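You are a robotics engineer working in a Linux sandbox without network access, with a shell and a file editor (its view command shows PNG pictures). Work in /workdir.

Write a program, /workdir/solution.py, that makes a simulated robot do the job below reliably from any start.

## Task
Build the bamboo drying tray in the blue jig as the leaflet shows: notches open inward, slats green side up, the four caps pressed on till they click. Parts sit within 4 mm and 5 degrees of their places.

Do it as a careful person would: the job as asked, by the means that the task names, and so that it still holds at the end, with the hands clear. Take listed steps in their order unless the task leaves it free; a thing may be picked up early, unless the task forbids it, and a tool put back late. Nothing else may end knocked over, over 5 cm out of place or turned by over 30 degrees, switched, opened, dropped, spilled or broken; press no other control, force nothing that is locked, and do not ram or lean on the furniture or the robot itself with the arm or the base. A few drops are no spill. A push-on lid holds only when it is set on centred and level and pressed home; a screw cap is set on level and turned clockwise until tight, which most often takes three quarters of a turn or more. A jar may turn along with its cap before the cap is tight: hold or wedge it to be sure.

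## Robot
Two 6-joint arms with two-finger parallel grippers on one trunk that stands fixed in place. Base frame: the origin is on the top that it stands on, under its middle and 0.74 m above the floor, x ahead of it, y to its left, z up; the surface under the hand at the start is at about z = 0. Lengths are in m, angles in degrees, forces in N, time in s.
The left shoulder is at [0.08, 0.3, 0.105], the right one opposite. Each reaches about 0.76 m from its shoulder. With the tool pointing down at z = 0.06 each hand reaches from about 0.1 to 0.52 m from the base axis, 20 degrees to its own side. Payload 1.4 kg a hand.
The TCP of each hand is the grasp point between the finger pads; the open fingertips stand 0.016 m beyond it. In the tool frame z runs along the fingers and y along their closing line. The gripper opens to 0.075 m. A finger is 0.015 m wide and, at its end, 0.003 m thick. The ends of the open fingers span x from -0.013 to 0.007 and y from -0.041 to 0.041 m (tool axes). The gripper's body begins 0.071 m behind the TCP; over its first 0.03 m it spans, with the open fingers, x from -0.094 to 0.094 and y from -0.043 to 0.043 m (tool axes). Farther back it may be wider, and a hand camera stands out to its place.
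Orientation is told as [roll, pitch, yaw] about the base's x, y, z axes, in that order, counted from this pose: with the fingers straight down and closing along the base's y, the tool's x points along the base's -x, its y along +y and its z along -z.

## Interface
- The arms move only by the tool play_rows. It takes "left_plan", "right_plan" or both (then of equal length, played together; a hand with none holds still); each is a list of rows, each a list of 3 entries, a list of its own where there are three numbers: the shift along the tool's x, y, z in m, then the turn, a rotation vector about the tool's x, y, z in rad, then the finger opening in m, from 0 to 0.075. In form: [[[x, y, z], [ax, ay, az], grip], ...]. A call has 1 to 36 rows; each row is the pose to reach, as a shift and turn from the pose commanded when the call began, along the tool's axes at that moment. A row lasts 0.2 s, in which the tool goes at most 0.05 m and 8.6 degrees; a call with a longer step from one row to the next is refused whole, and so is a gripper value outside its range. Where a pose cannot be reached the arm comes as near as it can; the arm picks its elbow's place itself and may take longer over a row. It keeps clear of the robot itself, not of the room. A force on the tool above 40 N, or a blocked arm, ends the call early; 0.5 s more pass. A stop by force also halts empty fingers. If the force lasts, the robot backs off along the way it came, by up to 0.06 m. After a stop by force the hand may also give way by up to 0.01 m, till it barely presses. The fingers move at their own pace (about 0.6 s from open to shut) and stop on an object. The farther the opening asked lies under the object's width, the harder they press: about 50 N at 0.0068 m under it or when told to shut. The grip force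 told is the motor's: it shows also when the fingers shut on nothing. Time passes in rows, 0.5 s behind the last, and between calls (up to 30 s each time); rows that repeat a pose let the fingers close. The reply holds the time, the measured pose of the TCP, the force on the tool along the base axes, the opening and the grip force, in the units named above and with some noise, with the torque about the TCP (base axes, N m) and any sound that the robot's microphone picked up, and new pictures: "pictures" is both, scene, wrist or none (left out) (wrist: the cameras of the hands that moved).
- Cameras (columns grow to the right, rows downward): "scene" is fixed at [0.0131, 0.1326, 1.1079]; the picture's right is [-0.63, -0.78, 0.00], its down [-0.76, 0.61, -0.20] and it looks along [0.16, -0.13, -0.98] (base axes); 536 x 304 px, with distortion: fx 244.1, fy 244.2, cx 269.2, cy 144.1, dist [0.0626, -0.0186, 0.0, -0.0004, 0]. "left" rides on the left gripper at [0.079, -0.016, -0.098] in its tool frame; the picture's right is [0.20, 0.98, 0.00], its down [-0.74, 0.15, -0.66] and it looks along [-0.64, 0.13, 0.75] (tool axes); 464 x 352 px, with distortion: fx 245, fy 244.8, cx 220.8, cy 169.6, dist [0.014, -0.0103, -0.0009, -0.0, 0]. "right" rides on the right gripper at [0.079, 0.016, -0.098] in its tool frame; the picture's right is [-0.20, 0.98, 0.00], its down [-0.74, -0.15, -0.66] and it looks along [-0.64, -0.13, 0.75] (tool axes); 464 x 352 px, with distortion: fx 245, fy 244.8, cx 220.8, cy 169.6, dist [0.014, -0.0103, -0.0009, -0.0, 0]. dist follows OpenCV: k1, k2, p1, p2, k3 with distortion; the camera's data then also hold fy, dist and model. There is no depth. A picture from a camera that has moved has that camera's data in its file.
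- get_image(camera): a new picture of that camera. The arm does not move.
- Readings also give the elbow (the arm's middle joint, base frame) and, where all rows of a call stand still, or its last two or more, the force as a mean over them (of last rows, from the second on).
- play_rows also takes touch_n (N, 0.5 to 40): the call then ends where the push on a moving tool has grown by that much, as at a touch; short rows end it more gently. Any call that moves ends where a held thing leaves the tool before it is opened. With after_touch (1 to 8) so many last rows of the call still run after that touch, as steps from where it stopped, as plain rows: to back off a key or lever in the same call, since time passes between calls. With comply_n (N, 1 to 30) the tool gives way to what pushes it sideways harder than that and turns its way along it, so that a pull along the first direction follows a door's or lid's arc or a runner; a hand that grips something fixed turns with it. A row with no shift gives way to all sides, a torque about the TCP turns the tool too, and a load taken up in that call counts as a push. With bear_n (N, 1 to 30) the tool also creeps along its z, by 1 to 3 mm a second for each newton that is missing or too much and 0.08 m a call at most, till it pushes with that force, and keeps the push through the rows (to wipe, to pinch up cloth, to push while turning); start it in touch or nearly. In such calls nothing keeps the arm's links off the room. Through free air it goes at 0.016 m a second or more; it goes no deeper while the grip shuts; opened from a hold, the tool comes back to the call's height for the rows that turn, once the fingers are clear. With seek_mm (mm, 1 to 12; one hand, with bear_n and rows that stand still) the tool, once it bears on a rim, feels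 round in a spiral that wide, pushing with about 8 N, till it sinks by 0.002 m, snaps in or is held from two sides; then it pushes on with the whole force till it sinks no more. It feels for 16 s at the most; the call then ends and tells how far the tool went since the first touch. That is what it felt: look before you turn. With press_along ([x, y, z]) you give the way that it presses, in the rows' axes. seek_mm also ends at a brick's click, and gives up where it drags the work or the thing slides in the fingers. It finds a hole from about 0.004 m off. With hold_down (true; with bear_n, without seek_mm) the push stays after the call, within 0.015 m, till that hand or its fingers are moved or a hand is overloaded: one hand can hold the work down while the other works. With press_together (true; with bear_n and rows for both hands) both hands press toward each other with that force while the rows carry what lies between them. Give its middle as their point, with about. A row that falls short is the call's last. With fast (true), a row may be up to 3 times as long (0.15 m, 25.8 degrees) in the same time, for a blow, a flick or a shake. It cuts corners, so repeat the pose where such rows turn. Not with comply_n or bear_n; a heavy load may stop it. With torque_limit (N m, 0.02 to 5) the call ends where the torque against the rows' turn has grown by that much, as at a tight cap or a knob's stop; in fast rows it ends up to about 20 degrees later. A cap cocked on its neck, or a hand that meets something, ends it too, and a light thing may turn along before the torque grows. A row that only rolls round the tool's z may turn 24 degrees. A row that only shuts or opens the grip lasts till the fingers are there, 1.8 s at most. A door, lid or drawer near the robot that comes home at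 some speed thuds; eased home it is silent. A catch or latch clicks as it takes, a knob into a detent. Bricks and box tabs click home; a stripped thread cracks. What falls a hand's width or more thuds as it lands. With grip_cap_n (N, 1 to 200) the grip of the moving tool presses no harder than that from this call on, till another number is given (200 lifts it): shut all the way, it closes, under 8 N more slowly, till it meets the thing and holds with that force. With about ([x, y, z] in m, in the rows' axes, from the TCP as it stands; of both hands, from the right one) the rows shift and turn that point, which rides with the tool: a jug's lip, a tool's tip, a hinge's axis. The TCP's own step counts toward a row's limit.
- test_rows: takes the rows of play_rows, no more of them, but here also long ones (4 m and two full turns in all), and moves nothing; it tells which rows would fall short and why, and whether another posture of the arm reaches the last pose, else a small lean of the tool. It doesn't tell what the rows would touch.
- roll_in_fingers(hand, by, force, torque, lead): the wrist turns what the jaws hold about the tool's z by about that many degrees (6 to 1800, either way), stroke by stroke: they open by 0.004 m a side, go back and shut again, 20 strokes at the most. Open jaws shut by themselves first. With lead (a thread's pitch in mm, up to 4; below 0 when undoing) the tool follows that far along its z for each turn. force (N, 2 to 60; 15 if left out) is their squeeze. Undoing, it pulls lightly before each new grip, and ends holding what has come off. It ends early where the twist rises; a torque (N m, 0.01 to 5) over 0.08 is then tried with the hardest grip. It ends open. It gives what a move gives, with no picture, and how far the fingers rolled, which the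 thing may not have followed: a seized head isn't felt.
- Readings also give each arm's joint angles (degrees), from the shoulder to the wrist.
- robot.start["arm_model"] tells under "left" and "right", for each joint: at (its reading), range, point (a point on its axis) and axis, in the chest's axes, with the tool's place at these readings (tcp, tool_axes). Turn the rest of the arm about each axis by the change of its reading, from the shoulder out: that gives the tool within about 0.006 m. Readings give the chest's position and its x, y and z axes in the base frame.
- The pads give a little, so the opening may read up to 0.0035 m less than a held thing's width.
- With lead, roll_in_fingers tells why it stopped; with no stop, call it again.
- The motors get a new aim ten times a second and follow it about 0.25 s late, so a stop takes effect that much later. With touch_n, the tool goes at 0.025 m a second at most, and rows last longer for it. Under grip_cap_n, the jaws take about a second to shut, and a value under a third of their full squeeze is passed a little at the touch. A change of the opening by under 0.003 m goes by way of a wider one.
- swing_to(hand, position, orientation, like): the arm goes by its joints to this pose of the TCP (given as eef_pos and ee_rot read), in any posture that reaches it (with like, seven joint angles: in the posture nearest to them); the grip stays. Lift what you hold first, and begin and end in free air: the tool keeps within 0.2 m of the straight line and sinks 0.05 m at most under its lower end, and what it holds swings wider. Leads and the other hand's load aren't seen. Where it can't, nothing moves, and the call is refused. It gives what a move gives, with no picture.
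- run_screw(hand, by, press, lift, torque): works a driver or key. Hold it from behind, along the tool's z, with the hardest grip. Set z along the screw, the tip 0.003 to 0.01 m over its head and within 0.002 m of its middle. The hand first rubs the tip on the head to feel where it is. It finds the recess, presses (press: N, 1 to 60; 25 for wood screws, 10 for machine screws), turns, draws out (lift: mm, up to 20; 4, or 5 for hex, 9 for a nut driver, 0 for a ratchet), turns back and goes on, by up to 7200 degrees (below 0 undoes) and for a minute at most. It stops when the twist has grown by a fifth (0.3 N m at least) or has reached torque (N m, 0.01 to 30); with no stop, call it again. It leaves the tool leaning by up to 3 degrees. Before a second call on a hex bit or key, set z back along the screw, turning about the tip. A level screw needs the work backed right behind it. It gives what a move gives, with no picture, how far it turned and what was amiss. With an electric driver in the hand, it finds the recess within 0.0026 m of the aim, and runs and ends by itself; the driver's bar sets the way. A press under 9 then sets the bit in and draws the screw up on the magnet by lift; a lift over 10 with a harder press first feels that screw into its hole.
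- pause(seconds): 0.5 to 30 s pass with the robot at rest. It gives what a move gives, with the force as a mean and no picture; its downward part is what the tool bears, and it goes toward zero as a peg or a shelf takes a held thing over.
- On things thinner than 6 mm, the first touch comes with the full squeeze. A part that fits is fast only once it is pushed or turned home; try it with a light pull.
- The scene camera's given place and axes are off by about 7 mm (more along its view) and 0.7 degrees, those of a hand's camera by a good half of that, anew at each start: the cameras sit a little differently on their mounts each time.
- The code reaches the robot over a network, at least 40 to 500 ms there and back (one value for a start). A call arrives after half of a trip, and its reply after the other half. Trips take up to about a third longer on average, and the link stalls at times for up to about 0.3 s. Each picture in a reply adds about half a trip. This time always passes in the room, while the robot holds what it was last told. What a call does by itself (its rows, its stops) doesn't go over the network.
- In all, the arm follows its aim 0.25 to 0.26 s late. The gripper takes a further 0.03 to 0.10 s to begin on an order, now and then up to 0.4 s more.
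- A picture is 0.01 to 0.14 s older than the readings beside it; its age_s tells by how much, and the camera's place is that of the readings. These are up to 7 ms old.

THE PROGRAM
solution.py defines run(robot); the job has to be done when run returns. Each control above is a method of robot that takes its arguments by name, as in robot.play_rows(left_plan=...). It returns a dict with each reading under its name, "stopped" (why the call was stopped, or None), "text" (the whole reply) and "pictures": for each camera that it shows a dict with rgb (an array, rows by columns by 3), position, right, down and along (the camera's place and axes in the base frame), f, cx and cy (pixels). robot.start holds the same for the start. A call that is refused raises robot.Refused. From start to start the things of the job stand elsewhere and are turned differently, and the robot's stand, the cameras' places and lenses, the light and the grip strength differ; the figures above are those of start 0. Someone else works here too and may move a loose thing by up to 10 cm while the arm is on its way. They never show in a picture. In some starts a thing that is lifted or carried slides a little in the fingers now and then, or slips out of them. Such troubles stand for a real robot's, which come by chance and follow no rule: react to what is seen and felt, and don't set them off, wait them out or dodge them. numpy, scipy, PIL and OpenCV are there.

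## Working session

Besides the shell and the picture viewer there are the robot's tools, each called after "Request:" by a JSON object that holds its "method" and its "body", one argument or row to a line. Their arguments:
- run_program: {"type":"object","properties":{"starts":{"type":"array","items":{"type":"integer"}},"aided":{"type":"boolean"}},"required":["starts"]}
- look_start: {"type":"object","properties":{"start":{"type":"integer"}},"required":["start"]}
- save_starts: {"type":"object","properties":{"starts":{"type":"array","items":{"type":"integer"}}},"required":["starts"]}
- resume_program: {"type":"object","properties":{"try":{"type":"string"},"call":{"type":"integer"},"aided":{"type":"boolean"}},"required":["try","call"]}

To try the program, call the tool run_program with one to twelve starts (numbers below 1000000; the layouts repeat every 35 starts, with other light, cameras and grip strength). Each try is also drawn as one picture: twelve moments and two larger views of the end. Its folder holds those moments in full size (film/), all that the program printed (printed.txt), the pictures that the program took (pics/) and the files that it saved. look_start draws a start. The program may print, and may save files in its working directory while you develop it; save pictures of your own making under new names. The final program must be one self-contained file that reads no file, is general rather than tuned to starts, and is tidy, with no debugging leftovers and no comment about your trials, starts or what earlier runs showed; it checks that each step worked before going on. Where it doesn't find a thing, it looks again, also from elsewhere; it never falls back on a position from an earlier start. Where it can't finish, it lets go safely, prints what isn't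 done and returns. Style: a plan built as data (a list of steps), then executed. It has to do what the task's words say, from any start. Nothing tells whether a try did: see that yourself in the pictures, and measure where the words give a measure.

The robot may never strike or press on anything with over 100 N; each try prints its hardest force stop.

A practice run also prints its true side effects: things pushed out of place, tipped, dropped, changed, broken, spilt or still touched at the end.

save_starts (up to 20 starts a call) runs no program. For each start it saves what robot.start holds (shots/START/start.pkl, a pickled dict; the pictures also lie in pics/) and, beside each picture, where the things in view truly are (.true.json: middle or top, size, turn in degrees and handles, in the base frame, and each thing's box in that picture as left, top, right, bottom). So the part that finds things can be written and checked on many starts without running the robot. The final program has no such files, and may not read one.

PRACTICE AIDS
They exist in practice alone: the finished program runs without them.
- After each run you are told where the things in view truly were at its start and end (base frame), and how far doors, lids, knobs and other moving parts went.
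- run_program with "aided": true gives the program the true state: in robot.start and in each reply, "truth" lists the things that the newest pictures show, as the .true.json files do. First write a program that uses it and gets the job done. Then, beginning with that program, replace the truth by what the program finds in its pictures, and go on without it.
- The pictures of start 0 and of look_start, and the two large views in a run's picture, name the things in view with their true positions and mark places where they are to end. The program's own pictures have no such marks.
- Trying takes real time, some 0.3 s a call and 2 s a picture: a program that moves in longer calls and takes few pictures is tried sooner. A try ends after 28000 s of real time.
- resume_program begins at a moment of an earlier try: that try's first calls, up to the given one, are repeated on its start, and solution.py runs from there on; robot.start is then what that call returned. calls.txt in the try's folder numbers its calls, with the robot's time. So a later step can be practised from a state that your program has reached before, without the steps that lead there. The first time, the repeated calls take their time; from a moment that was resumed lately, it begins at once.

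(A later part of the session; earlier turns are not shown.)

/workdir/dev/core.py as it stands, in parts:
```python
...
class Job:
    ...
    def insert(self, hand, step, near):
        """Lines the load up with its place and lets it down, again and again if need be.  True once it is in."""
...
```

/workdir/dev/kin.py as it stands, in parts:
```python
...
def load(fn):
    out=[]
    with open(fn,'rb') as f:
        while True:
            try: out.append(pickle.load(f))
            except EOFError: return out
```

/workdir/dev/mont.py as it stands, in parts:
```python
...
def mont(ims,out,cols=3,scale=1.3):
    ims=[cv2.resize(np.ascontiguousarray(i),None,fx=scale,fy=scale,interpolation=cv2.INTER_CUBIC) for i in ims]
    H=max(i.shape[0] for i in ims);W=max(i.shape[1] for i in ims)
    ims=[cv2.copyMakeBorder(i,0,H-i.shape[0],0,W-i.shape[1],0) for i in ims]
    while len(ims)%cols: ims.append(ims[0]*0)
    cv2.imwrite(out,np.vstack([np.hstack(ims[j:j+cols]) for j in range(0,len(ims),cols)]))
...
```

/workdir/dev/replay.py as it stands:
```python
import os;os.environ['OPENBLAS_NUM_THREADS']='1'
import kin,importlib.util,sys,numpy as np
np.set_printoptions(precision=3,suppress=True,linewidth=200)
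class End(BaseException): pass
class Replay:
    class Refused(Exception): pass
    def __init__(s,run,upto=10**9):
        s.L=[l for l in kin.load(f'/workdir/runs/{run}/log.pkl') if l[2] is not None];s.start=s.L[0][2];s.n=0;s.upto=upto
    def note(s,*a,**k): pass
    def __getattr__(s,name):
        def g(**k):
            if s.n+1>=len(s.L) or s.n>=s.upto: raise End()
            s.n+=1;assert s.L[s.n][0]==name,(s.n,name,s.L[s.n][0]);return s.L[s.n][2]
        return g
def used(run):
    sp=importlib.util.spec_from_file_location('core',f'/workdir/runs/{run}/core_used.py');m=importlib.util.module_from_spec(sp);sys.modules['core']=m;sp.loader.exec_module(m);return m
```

```bash
cd /workdir && ls runs/012_start20 | head -40; awk '$1>=515' runs/012_start20/log.txt | grep -v "settle\|STOP False" | cut -c1-200 | head -110
```

```text
calls.txt
ckpt_00_call31_t158.0.pkl
ckpt_01_call46_t248.3.pkl
ckpt_02_call61_t313.0.pkl
ckpt_03_call76_t380.0.pkl
ckpt_04_call92_t445.0.pkl
ckpt_05_call133_t628.6.pkl
ckpt_06_call193_t901.2.pkl
ckpt_07_call299_t1396.7.pkl
ckpt_08_call314_t1460.2.pkl
ckpt_09_call356_t1642.7.pkl
ckpt_10_call373_t1714.7.pkl
ckpt_11_call397_t1822.8.pkl
ckpt_12_call423_t1933.2.pkl
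ckpt_13_call477_t2166.6.pkl
ckpt_14_call492_t2232.0.pkl
ckpt_15_call521_t2374.5.pkl
core_used.py
film
film.png
log.pkl
log.txt
pics
printed.txt
solution.py
stopped in row 9 (right hand): the held thing left the tool; the commanded pose is now the measured one
 515   2353  3270|   miss [[0.2, -0.6, 23.7], [0.1, -0.6, 23.9]]
 516   2357  3279|    look 0.87 [0.82] 109
 516   2357  3279|    in hand [ 0.   0.  -0.1  0.  -0.  -0.1]
 516   2357  3279|   down 12 [[-0.5, 0.1, 13.1], [0.8, 0.1, 13.1]]
 517   2361  3291|    look 0.82 [0.81] 90
 517   2361  3291|    in hand [ 0.2 -0.   0.1  0.   0.  -0. ]
 517   2361  3291|   down 0 [[0.2, 1.5, 1.7], [0.7, 1.5, -0.4]]
 519   2366  3298|    look 0.86 [0.85] 110
 519   2366  3298|   result True [[0.8, 0.7, -0.0], [0.5, 0.7, -0.0]]
 521   2374  3308|    look 0.78 [0.82] 378
 521   2374  3308|   result True [[-0.1, 1.0, -0.0], [0.7, 1.0, -0.0]]
 521   2374  3310| the cap at x = +0.072, y = +0.132 of the jig: right cost 0.0 tilt 20 at -0.003 swing 0 opening 0.031 final True from [ 0.232 -0.055 -0.   ]
 522   2384  3319|    look 0.81 [0.71] 39
 523   2389  3325|    look 0.85 [0.8] 42
 524   2394  3330|   at grasp [ 1.3  0.7  4.9  0.3 -0.5  0.1]
 525   2396  3332|   at grasp again [ 1.3  0.7  0.2  0.3 -0.6  0.3]
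 526   2398  3334|   width 0.0164
 527   2401  3340|    look 0.81 [0.73] 27
 527   2401  3340|    in hand [-0.5 -0.2 -0.1 -0.1  0.3  0. ]
 528   2406  3348|    look 0.84 [0.65, 0.59] 27
 528   2406  3348|    in hand [ 0.1  0.   0.   0.   0.3 -0. ]
 529   2411  3357|    look 0.84 [0.62, 0.6] 25
 529   2411  3357|    in hand [ 0.  -0.   0.  -0.   0.3  0. ]
 529   2411  3357|   miss [[-0.3, 0.3, 16.6], [-0.3, 0.3, 16.6]]
 530   2416  3367|    look 0.84 [0.67, 0.68] 28
 530   2416  3367|    in hand [ 0.1  0.   0.  -0.   0.2  0. ]
 530   2416  3367|   down 3 [[0.6, -0.1, 5.0], [0.6, -0.1, 5.0]]
heard: snap
 532   2421  3379|   bear 6 [0.  0.1 1.4] False
 534   2425  3391|   bear 12 [0.1 0.2 1.2] False
 536   2430  3404|   bear 20 [ 1.3 -0.1  0.7] False
 538   2434  3414|   bear 30 [ 2.9  0.1 -0. ] False
 538   2434  3414| []
 539   2439  3428|    look 0.24 [0.61, 0.46] 29
 539   2439  3428| TROUBLE the cap is no longer seen in the hand
 550   2487  3482|   trial cap 0.32 [0.018 0.539 0.   ] True True
 550   2487  3482|   trial cap 0.27 [ 0.178 -0.098  0.   ] False True
 550   2487  3482|   trial cap 0.16 [0.135 0.192 0.019] True True
 550   2487  3482|   trial cap 0.12 [0.073 0.132 0.067] True True
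 550   2487  3482|   trial cap 0.08 [0.096 0.164 0.   ] True True
 550   2487  3482|   trial cap 0.04 [0.002 0.542 0.   ] True True
 550   2487  3482|   trial cap 0.0 [ 0.168 -0.072  0.   ] True True
 560   2550  3554|   trial cap 0.26 [0.112 0.452 0.   ] True True
 560   2550  3554|   trial cap 0.26 [0.073 0.132 0.067] True True
 560   2550  3554|   trial cap 0.22 [0.104 0.48  0.   ] True True
 560   2550  3554|   trial cap 0.17 [0.136 0.198 0.019] True True
 560   2550  3554|   trial cap 0.06 [0.096 0.108 0.012] True True
 579   2671  3710|   trial cap 0.61 [0.378 0.527 0.   ] True True
 579   2671  3710|   trial cap 0.45 [0.105 0.101 0.012] True False
 579   2671  3710|   trial cap 0.37 [0.005 0.551 0.   ] True False
 579   2671  3710|   trial cap 0.36 [ 0.18  -0.127  0.   ] True False
 579   2671  3710|   trial cap 0.34 [0.104 0.098 0.012] True False
 579   2671  3710|   trial cap 0.31 [ 0.163 -0.095  0.018] True False
 579   2671  3710|   trial cap 0.11 [0.402 0.548 0.   ] True False
 579   2671  3710|   trial cap 0.04 [0.073 0.132 0.067] True False
 579   2671  3710|   trial cap 0.0 [0.49 0.65 0.  ] True False
 579   2671  3717| the cap at x = +0.072, y = +0.132 of the jig: left cost 12.9 tilt 47 at -0.006 swing 0 opening 0.031 final False from [0.378 0.527 0.   ]
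 581   2709  3748|    look 0.67 [0.32, 0.64] 34
 581   2709  3748| TROUBLE the cap has been moved
 583   2717  3759| the cap at x = +0.072, y = +0.132 of the jig: left cost 12.4 tilt 47 at -0.006 swing 0 opening 0.031 final False from [0.396 0.52  0.   ]
 584   2726  3768|    look 0.49 [0.25, 0.46] 32
 584   2726  3768| TROUBLE the cap has been moved
 586   2735  3778| the cap at x = +0.072, y = +0.132 of the jig: left cost 8.3 tilt 54 at -0.007 swing 0 opening 0.000 final False from [0.407 0.522 0.   ]
 587   2738  3782|    look 0.00 [0.0, 0.0] 0
 587   2738  3782| TROUBLE the cap is not where it was
 597   2787  3839|   trial cap 0.67 [0.403 0.524 0.   ] True True
 597   2787  3840|   trial cap 0.55 [0.39  0.557 0.   ] True False
 597   2787  3840|   trial cap 0.45 [0.018 0.512 0.   ] True False
 597   2787  3840|   trial cap 0.4 [ 0.404  0.525 -0.   ] False False
 597   2787  3840|   trial cap 0.35 [0.491 0.569 0.   ] True False
 597   2787  3840|   trial cap 0.15 [0.484 0.511 0.   ] True False
 597   2787  3841| the cap at x = +0.072, y = +0.132 of the jig: left cost 9.0 tilt 54 at -0.007 swing 0 opening 0.000 final False from [0.404 0.525 0.   ]
 598   2806  3858|    look 0.00 [0.0, 0.0] 0
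 598   2806  3858| TROUBLE the cap is not where it was
 608   2852  3921|   trial cap 0.65 [0.405 0.565 0.   ] True True
 608   2852  3921|   trial cap 0.51 [0.393 0.513 0.   ] True False
 608   2852  3921|   trial cap 0.51 [0.389 0.555 0.   ] True False
 608   2852  3921|   trial cap 0.41 [ 0.405  0.525 -0.   ] True False
 608   2852  3921|   trial cap 0.36 [0.492 0.568 0.   ] True False
 608   2852  3921|   trial cap 0.19 [0.484 0.512 0.   ] True False
 608   2852  3921| the cap at x = +0.072, y = +0.132 of the jig: left cost 8.2 tilt 54 at -0.007 swing 0 opening 0.000 final False from [0.405 0.567 0.   ]
 609   2871  3943|    look 0.00 [0.0, 0.0] 0
 609   2871  3943| TROUBLE the cap is not where it was
 618   2912  4012|   trial cap 0.59 [0.407 0.551 0.   ] True True
 618   2912  4012|   trial cap 0.59 [0.407 0.507 0.   ] True False
 618   2912  4012|   trial cap 0.53 [0.408 0.551 0.   ] False False
 618   2912  4012|   trial cap 0.53 [0.396 0.508 0.   ] True False
 618   2912  4012|   trial cap 0.31 [0.494 0.571 0.   ] True False
 618   2912  4012|   trial cap 0.21 [0.072 0.154 0.012] True False
 618   2912  4012|   trial cap 0.2 [0.483 0.51  0.   ] True False
 618   2912  4012|   trial cap 0.0 [-0.026  0.092  0.012] True False
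 618   2912  4012|   trial cap 0.0 [-0.008  0.144  0.026] True False
 618   2912  4012|   trial cap 0.0 [0.008 0.142 0.026] True False
 618   2912  4013| the cap at x = +0.072, y = +0.132 of the jig: left cost 8.8 tilt 54 at -0.007 swing 0 opening 0.000 final False from [0.408 0.55  0.   ]
 619   2931  4035|    look 0.00 [0.0, 0.0] 0
 619   2931  4035| TROUBLE the cap is not where it was
 629   2971  4102|   trial cap 0.67 [0.399 0.514 0.   ] True True
 629   2971  4102|   trial cap 0.62 [0.392 0.559 0.   ] True False
 629   2971  4102|   trial cap 0.49 [0.4   0.562 0.   ] True False
 629   2971  4102|   trial cap 0.22 [0.15  0.182 0.   ] True False
 629   2971  4102|   trial cap 0.0 [ 0.176 -0.112  0.   ] True False
 629   2971  4102|   trial cap 0.0 [ 0.194 -0.158  0.   ] True False
 629   2971  4107| the cap at x = +0.072, y = +0.132 of the jig: left cost 12.7 tilt 47 at -0.006 swing 0 opening 0.031 final False from [0.4   0.513 0.   ]
 630   2994  4133|    look 0.67 [0.4, 0.63] 33
 630   2994  4133| TROUBLE the cap has been moved
 632   3001  4146| the cap at x = +0.072, y = +0.132 of the jig: left cost 10.7 tilt 47 at -0.006 swing 0 opening 0.031 final False from [0.396 0.501 0.   ]
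 633   3011  4159|    look 0.72 [0.67, 0.69] 29
 634   3016  4168|    look 0.74 [0.69, 0.67] 30
 635   3021  4175|   at grasp [-19.3   0.8  85.3  -0.   -1.   -0.1]
```

```bash
cd /workdir && ls runs/012_start7 | head -40; awk '$1>=385 && $1<=470' runs/012_start7/log.txt | grep -v "settle\|STOP False" | cut -c1-200 | head -130
```

```text
calls.txt
ckpt_00_call30_t163.7.pkl
ckpt_01_call49_t270.9.pkl
ckpt_02_call61_t320.7.pkl
ckpt_03_call82_t413.9.pkl
ckpt_04_call111_t544.2.pkl
ckpt_05_call145_t695.1.pkl
ckpt_06_call223_t1074.7.pkl
ckpt_07_call237_t1134.9.pkl
ckpt_08_call300_t1417.4.pkl
ckpt_09_call316_t1485.5.pkl
ckpt_10_call331_t1546.2.pkl
ckpt_11_call345_t1603.0.pkl
ckpt_12_call359_t1662.9.pkl
ckpt_13_call384_t1765.8.pkl
ckpt_14_call400_t1831.5.pkl
ckpt_15_call424_t1932.2.pkl
core_used.py
film
film.png
log.pkl
log.txt
pics
printed.txt
solution.py
 386   1776  2370|    look 0.80 [0.91] 155
 387   1782  2377|    look 0.85 [0.92] 173
 388   1786  2381|   at grasp [ 1.  -1.4  1.1 -0.2 -0.3 -0. ]
 389   1787  2382|   width 0.0208
 390   1790  2386|    look 0.82 [0.87] 130
 390   1790  2387|    in hand [-0.3 -0.2 -0.4 -0.1 -0.1 -0. ]
 391   1796  2396|    look 0.79 [0.81] 124
 391   1796  2396|    in hand [ 0.1 -0.  -0.1 -0.   0.1  0.1]
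 392   1801  2403|    look 0.78 [0.81] 142
 392   1801  2403|    in hand [-0.   0.  -0.2 -0.  -0.   0. ]
 392   1801  2403|   miss [[-0.7, -1.2, 24.0], [-0.2, -1.2, 22.6]]
 393   1805  2408|   miss [[-0.6, -1.4, 23.2], [-1.2, -1.4, 20.8]]
 394   1809  2412|   miss [[0.0, 0.3, 23.0], [-0.3, 0.3, 22.8]]
 395   1813  2420|    look 0.75 [0.8] 141
 395   1813  2420|    in hand [-0.  -0.  -0.1 -0.  -0.   0. ]
 395   1813  2420|   down 12 [[-0.1, -0.2, 13.6], [0.3, -0.2, 13.1]]
 396   1818  2430|    look 0.70 [0.77] 126
 396   1818  2430|    in hand [ 0. -0.  0. -0.  0.  0.]
 396   1818  2430|   down 0 [[0.6, 0.0, 0.4], [1.1, 0.0, 0.3]]
 398   1823  2437|    look 0.79 [0.82] 108
 398   1823  2437|   result True [[0.6, 0.2, 0.0], [0.3, 0.2, -0.0]]
 400   1832  2446|    look 0.81 [0.86] 371
 400   1832  2446|   result True [[0.9, 0.3, -0.0], [0.5, 0.3, -0.0]]
 400   1832  2446| the strip at x = -0.072, y = +0.000 of the jig: right cost 0.6 tilt 28 at -0.076 swing 0 opening 0.035 final True from [ 0.045 -0.352 -0.   ]
 401   1839  2454|    look 0.87 [0.92] 150
 402   1844  2460|    look 0.90 [0.91] 172
 403   1848  2463|   at grasp [ 0.4 -0.2  0.7  0.3  0.2 -0. ]
 404   1850  2465|   width 0.0208
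 405   1852  2469|    look 0.85 [0.88] 113
 405   1852  2469|    in hand [-0.1  0.  -0.  -0.1  0.1 -0.2]
 406   1858  2480|    look 0.84 [0.78] 107
 406   1858  2480|    in hand [ 0.1 -0.  -0.   0.1  0.   0. ]
 407   1863  2488|    look 0.85 [0.76] 109
 407   1863  2488|    in hand [-0.  -0.  -0.1  0.  -0.   0. ]
 407   1863  2488|   miss [[-0.2, -0.2, 24.6], [-1.6, -0.2, 22.8]]
 408   1867  2493|   miss [[-0.5, -0.9, 23.9], [-1.6, -0.9, 23.3]]
 409   1871  2499|   miss [[-0.8, -0.6, 23.7], [-0.6, -0.6, 22.6]]
 410   1875  2508|    look 0.82 [0.69, 0.68] 143
 410   1875  2508|    in hand [ 0.  -0.1 -0.1  0.  -0.2  0.1]
 410   1875  2508|   down 12 [[0.6, 1.4, 15.1], [2.4, 1.3, 20.1]]
 411   1880  2517|    look 0.85 [0.71] 118
 411   1880  2517|    in hand [-0.2 -0.  -0.2  0.  -0.1  0. ]
 411   1880  2517|   miss [[-0.6, 0.7, 23.9], [-1.4, 0.7, 24.6]]
 412   1885  2522|   miss [[-1.8, -0.5, 23.4], [-1.8, -0.5, 22.8]]
 413   1889  2527|   miss [[-0.2, 0.6, 23.7], [0.5, 0.6, 24.1]]
 414   1892  2536|    look 0.82 [0.71] 142
 414   1892  2536|    in hand [-0.1 -0.1 -0.1  0.  -0.2  0. ]
 414   1892  2536|   down 12 [[0.8, 1.9, 14.9], [1.9, 1.8, 19.8]]
 415   1897  2543|    look 0.86 [0.83] 142
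 415   1897  2543|    in hand [-0.1 -0.  -0.3  0.  -0.1  0. ]
 415   1897  2543|   miss [[-1.3, -0.0, 23.3], [-0.7, -0.0, 23.6]]
 416   1902  2549|   miss [[1.3, 0.6, 23.8], [0.2, 0.6, 24.1]]
 417   1906  2555|   miss [[1.0, 0.8, 25.0], [1.4, 0.8, 25.8]]
 418   1910  2561|   miss [[-0.1, 0.3, 24.5], [-1.0, 0.3, 23.8]]
 419   1914  2570|    look 0.84 [0.66, 0.61] 130
 419   1914  2570|    in hand [-0.1  0.  -0.2 -0.  -0.   0. ]
 419   1914  2570|   down 12 [[0.5, 0.5, 13.0], [-0.1, 0.5, 13.6]]
 420   1919  2581|    look 0.81 [0.55, 0.73] 96
 420   1919  2581|    in hand [ 0.1 -0.1 -0.1 -0.  -0.1 -0. ]
 420   1919  2581|   down 0 [[-0.1, 0.4, -0.3], [-0.0, 0.4, 1.4]]
 422   1923  2588|    look 0.85 [0.76] 100
 422   1923  2588|   result True [[0.0, 1.4, 0.0], [0.0, 1.4, 0.0]]
 424   1932  2597|    look 0.77 [0.84] 356
 424   1932  2597|   result True [[-0.4, 0.7, 0.0], [-0.1, 0.7, -0.0]]
 424   1932  2599| the cap at x = +0.072, y = +0.132 of the jig: right cost 0.0 tilt 20 at -0.003 swing 0 opening 0.031 final True from [ 0.257 -0.156 -0.   ]
 425   1942  2608|    look 0.62 [0.59, 0.59] 37
 426   1946  2615|    look 0.76 [0.68, 0.72] 39
 427   1951  2620|   at grasp [-0.5  0.6  0.6  0.4 -0.1 -0.1]
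 428   1953  2622|   width 0.0168
 429   1956  2627|    look 0.66 [0.5, 0.62] 34
 429   1956  2627|    in hand [-0.4 -0.4 -1.5 -0.  -7.8 -0. ]
 430   1963  2637|    look 0.83 [0.7, 0.66] 29
 430   1963  2637|    in hand [ 0.4  0.  -0.7  0.  -0.9 -0. ]
 431   1967  2647|    look 0.84 [0.73] 27
 431   1967  2647|    in hand [ 0.2  0.  -0.3 -0.1 -0.3  0. ]
 431   1967  2647|   miss [[0.1, 0.6, 15.5], [0.1, 0.6, 15.5]]
 432   1972  2656|    look 0.84 [0.77] 30
 432   1972  2656|    in hand [ 0.1  0.  -0.1 -0.  -0.   0. ]
 432   1972  2656|   down 3 [[0.2, 0.1, 6.1], [0.2, 0.1, 6.1]]
 434   1976  2668|   bear 6 [ 0.7 -0.1  0.9] False
 436   1981  2680|   bear 12 [ 0.7 -0.6 -0.2] False
 438   1985  2691|   bear 20 [ 0.7  1.2 -1.3] False
 440   1990  2703|   bear 30 [ 0.8  1.3 -1.4] False
 440   1990  2703| []
 441   1995  2714|    look 0.72 [0.79] 30
 441   1995  2714|    in hand [ 0.1  0.  -0.1 -0.1 -0.1  0. ]
 441   1995  2714|   miss [[0.3, 0.3, 7.1], [0.3, 0.3, 7.1]]
 442   1999  2724|    look 0.73 [0.77] 29
 442   1999  2724|    in hand [ 0.1  0.  -0.1  0.  -0.  -0. ]
 442   1999  2724|   down 3 [[0.2, 0.3, 7.2], [0.2, 0.3, 7.2]]
 444   2004  2735|   bear 6 [-0.3  0.3 -0.9] False
 446   2008  2747|   bear 12 [ 1.1 -0.5 -1.1] False
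 448   2013  2757|   bear 20 [ 0.9  0.4 -1.6] False
 450   2018  2767|   bear 30 [ 0.8  1.1 -1.3] False
 450   2018  2767| []
 451   2022  2775|    look 0.71 [0.75] 27
 451   2022  2775|    in hand [-0.  -0.  -0.   0.   0.1 -0. ]
 451   2022  2775|   miss [[-1.4, 0.9, 13.6], [-1.4, 0.9, 13.6]]
 452   2027  2781|   miss [[-0.1, 0.5, 21.3], [-0.1, 0.5, 21.3]]
 453   2031  2790|    look 0.71 [0.77] 30
 453   2031  2790|    in hand [-0.1 -0.   0.   0.  -0.1 -0. ]
 453   2031  2790|   down 3 [[0.4, 0.2, 1.8], [0.4, 0.2, 1.8]]
 455   2036  2801|   bear 6 [ 0.  -0.  -0.3] False
 457   2040  2811|   bear 12 [ 0.3  0.4 -1.4] False
 459   2045  2822|   bear 20 [-0.   1.4 -1.7] False
 461   2049  2831|   bear 30 [ 0.6  1.5 -1.4] False
 461   2049  2831| []
 462   2054  2841|    look 0.69 [0.74] 28
 462   2054  2841|    in hand [ 0.1  0.   0.  -0.   0.  -0. ]
 462   2054  2841|   miss [[0.4, 0.2, 8.5], [0.4, 0.2, 8.5]]
 463   2058  2850|    look 0.69 [0.75] 30
 463   2058  2850|    in hand [-0.2 -0.  -0.  -0.  -0.2 -0. ]
 463   2058  2850|   down 3 [[0.4, -0.0, 1.9], [0.4, -0.0, 1.9]]
 465   2063  2859|   bear 6 [ 0.2  0.  -1.6] False
 467   2068  2869|   bear 12 [-0.2  0.9 -1.6] False
 469   2072  2878|   bear 20 [ 0.2  1.4 -2.1] False
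```

```bash
cd /workdir && for s in 2 20 11 7; do echo == $s; python3 - <<E
import pickle,sys
sys.path.insert(0,'dev')
f=open('runs/012_start$s/log.pkl','rb');n=0
try:
    while True:
        o=pickle.load(f)
        if n==0: print(type(o), [type(x) for x in o] if isinstance(o,(list,tuple)) else '')
        r=o[-1] if isinstance(o,(list,tuple)) else o
        t=r.get('text','') if isinstance(r,dict) else ''
        for l in t.splitlines():
            if 'heard' in l: print(n,r.get('time_s'),l)
        n+=1
except EOFError: pass
E
done; sed -n '/class Rec/,$p' dev/kin.py
```

```text
== 2
<class 'tuple'> [<class 'str'>, <class 'dict'>, <class 'dict'>]
== 20
<class 'tuple'> [<class 'str'>, <class 'dict'>, <class 'dict'>]
531 2419.9 heard: snap
== 11
<class 'tuple'> [<class 'str'>, <class 'dict'>, <class 'dict'>]
== 7
<class 'tuple'> [<class 'str'>, <class 'dict'>, <class 'dict'>]
class Rec:
    """records every call for offline study"""
    def __init__(s,robot,fn='log.pkl'):
        s.r=robot;s.start=robot.start;s.Refused=robot.Refused;s.f=open(fn,'wb');s.n=0
        pickle.dump(('start',{},dict(robot.start)),s.f)
    def note(s,name,**k):
        pickle.dump((name,k,None),s.f);s.f.flush()
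    def __getattr__(s,name):
        f=getattr(s.r,name)
        def g(**k):
            r=f(**k);s.n+=1
            pickle.dump((name,k,dict(r)),s.f);s.f.flush()
            return r
        return g
def load(fn):
    out=[]
    with open(fn,'rb') as f:
        while True:
            try: out.append(pickle.load(f))
            except EOFError: return out
```

View /workdir/runs/012_start7/film.png

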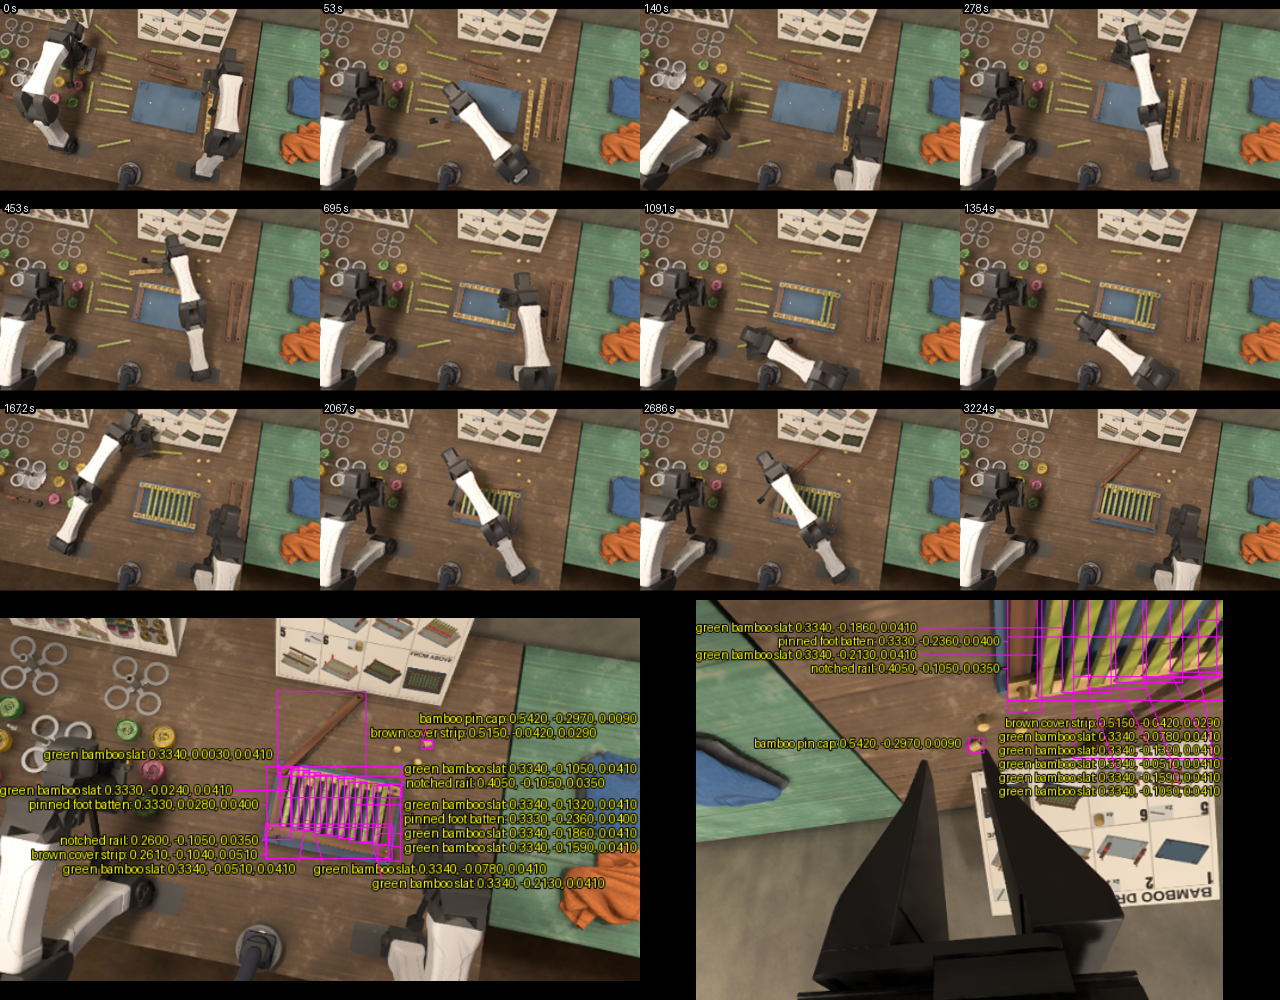

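```bash
cd /workdir && cat dev/mont.py dev/v2.py dev/v1.py dev/show.py; ls runs/012_start7/pics | sed -n '1,3p;250,256p'; sed -n '428,446p' runs/012_start7/calls.txt | cut -c1-160
```

```text
import cv2,glob,numpy as np,sys
def mont(ims,out,cols=3,scale=1.3):
    ims=[cv2.resize(np.ascontiguousarray(i),None,fx=scale,fy=scale,interpolation=cv2.INTER_CUBIC) for i in ims]
    H=max(i.shape[0] for i in ims);W=max(i.shape[1] for i in ims)
    ims=[cv2.copyMakeBorder(i,0,H-i.shape[0],0,W-i.shape[1],0) for i in ims]
    while len(ims)%cols: ims.append(ims[0]*0)
    cv2.imwrite(out,np.vstack([np.hstack(ims[j:j+cols]) for j in range(0,len(ims),cols)]))
if __name__=='__main__':
    run=sys.argv[1];a=int(sys.argv[2]);b=int(sys.argv[3]);cols=int(sys.argv[4]);sc=float(sys.argv[5])
    fs=[f for f in sorted(glob.glob(run+'/pics/*.png')) if '000_' not in f][a:b]
    print(fs)
    ims=[]
    for f in fs:
        im=cv2.imread(f)
        if 'scene' not in f: im=np.ascontiguousarray(im[::-1,::-1])
        cv2.putText(im,f.split('/')[-1][:-4],(3,12),0,0.4,(0,255,255),1);ims.append(im)
    mont(ims,'/workdir/tmp/a.png',cols,sc)
from replay import *
import pickle
from core import *
from show import *
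L=pickle.load(open(f'../tmp/looks_{sys.argv[1]}.pkl','rb'));ims=[]
want=list(map(int,sys.argv[2:]))
for n,side,reply,blob in L:
    B,part,doubts=pickle.loads(blob)
    if not want: print(n,side,part.kind,bool(part.holder),end=' | ');continue
    if n not in want: continue
    p=Picture(reply['pictures'][side])
    if doubts: part.loosen(doubts[0])
    f=B.fit(B.arms[side],p);raw=Picture(reply['pictures'][side])
    ims+=[draw(raw,2,str(n))[100:704,100:828],draw(p,2,'%.2f'%f.score(part))[100:704,100:828]]
if want: mont(ims,'../tmp/a.png',2,1)
"""replay run with its own core, keep the looks (picture + prior) for offline refits"""
from replay import *
import pickle,copy
run=sys.argv[1];C=used(run);R=Replay(run);out=[]
C.log=lambda *a:None
orig=C.Eyes.look
def look(self,hand,part=None,doubts=()):
    out.append((R.n,hand.side,hand.reply,pickle.dumps((self.belief,part,doubts))))
    return orig(self,hand,part,doubts)
C.Eyes.look=look
try: C.run(R)
except End: pass
pickle.dump(out,open(f'../tmp/looks_{run}.pkl','wb'));print(len(out))
import cv2,numpy as np
from mont import mont
def draw(pic,scale=2,text='',flip=True):
    import core as C
    im=cv2.resize(np.ascontiguousarray(pic.image[:,:,::-1].clip(0,255).astype(np.uint8)),None,fx=scale,fy=scale,interpolation=cv2.INTER_CUBIC)
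    if hasattr(pic,'edges'):
        E=pic.edges;moved,_=E.measure(pic.bodies);w=E.match(moved,np.full(len(moved),.7))[1]
        T=np.array([T for _,T in pic.bodies])[E.body];u=(pic.pixels(pic.local(C.apply(T,E.point[:,None])[:,0]))+.5)*scale-.5
        for a,o in zip(u,w): cv2.circle(im,tuple(np.round(a*4).astype(int)),3,(0,255,0) if o>.5 else (0,0,255),-1,cv2.LINE_AA,2)
    if flip: im=np.ascontiguousarray(im[::-1,::-1])
    cv2.putText(im,text,(4,20),0,.6,(0,255,255),1,cv2.LINE_AA)
    return im
000_left.json
000_left.png
000_right.json
241_right.png
242_right.json
242_right.png
243_right.json
243_right.png
244_right.json
244_right.png
428 1953.1 s play_rows
429 1955.7 s play_rows
430 1962.6 s play_rows
431 1967.1 s play_rows
432 1971.5 s play_rows
433 1975.2 s play_rows
434 1976.1 s swing_to
435 1979.7 s play_rows
436 1980.6 s swing_to
437 1984.2 s play_rows
438 1985.2 s swing_to
439 1988.7 s play_rows
440 1989.8 s swing_to
441 1994.8 s play_rows
442 1999.0 s play_rows
443 2002.9 s play_rows
444 2003.8 s swing_to
445 2007.3 s play_rows
446 2008.3 s swing_to
```

```bash
cd /workdir && cat > dev/pics.py <<'E'
"""pics.py RUN cols scale x0 y0 x1 y1 call... : wrist pictures (upright) of these calls (a-b ranges allowed)"""
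import sys,pickle,numpy as np,cv2
from mont import mont
run=sys.argv[1];cols=int(sys.argv[2]);sc=float(sys.argv[3]);x0,y0,x1,y1=map(int,sys.argv[4:8]);want=set()
for a in sys.argv[8:]:
    a=a.split('-');want|=set(range(int(a[0]),int(a[-1])+1))
f=open(f'/workdir/runs/{run}/log.pkl','rb');ims=[]
import re
n=int(open(f'/workdir/runs/{run}/log.txt').readline().split()[0]) if 'resumed' in open(f'/workdir/runs/{run}/log.txt').readline() else 0
while n<=max(want):
    try: name,k,r=pickle.load(f)
    except EOFError: break
    if r is None: continue
    if n in want:
        for c,p in (r.get('pictures') or {}).items():
            im=np.asarray(p['rgb'])[:,:,::-1]
            if c!='scene': im=im[::-1,::-1][y0:y1,x0:x1]
            im=cv2.resize(np.ascontiguousarray(im),None,fx=sc,fy=sc,interpolation=cv2.INTER_CUBIC)
            cv2.putText(im,f'{n} {c}',(3,14),0,0.5,(0,255,255),1);ims.append(im)
    n+=1
mont(ims,'/workdir/tmp/a.png',cols,1)
E
cd dev && python3 pics.py 012_start7 4 2 150 80 330 260 425-453
```

```text
(no output)
```

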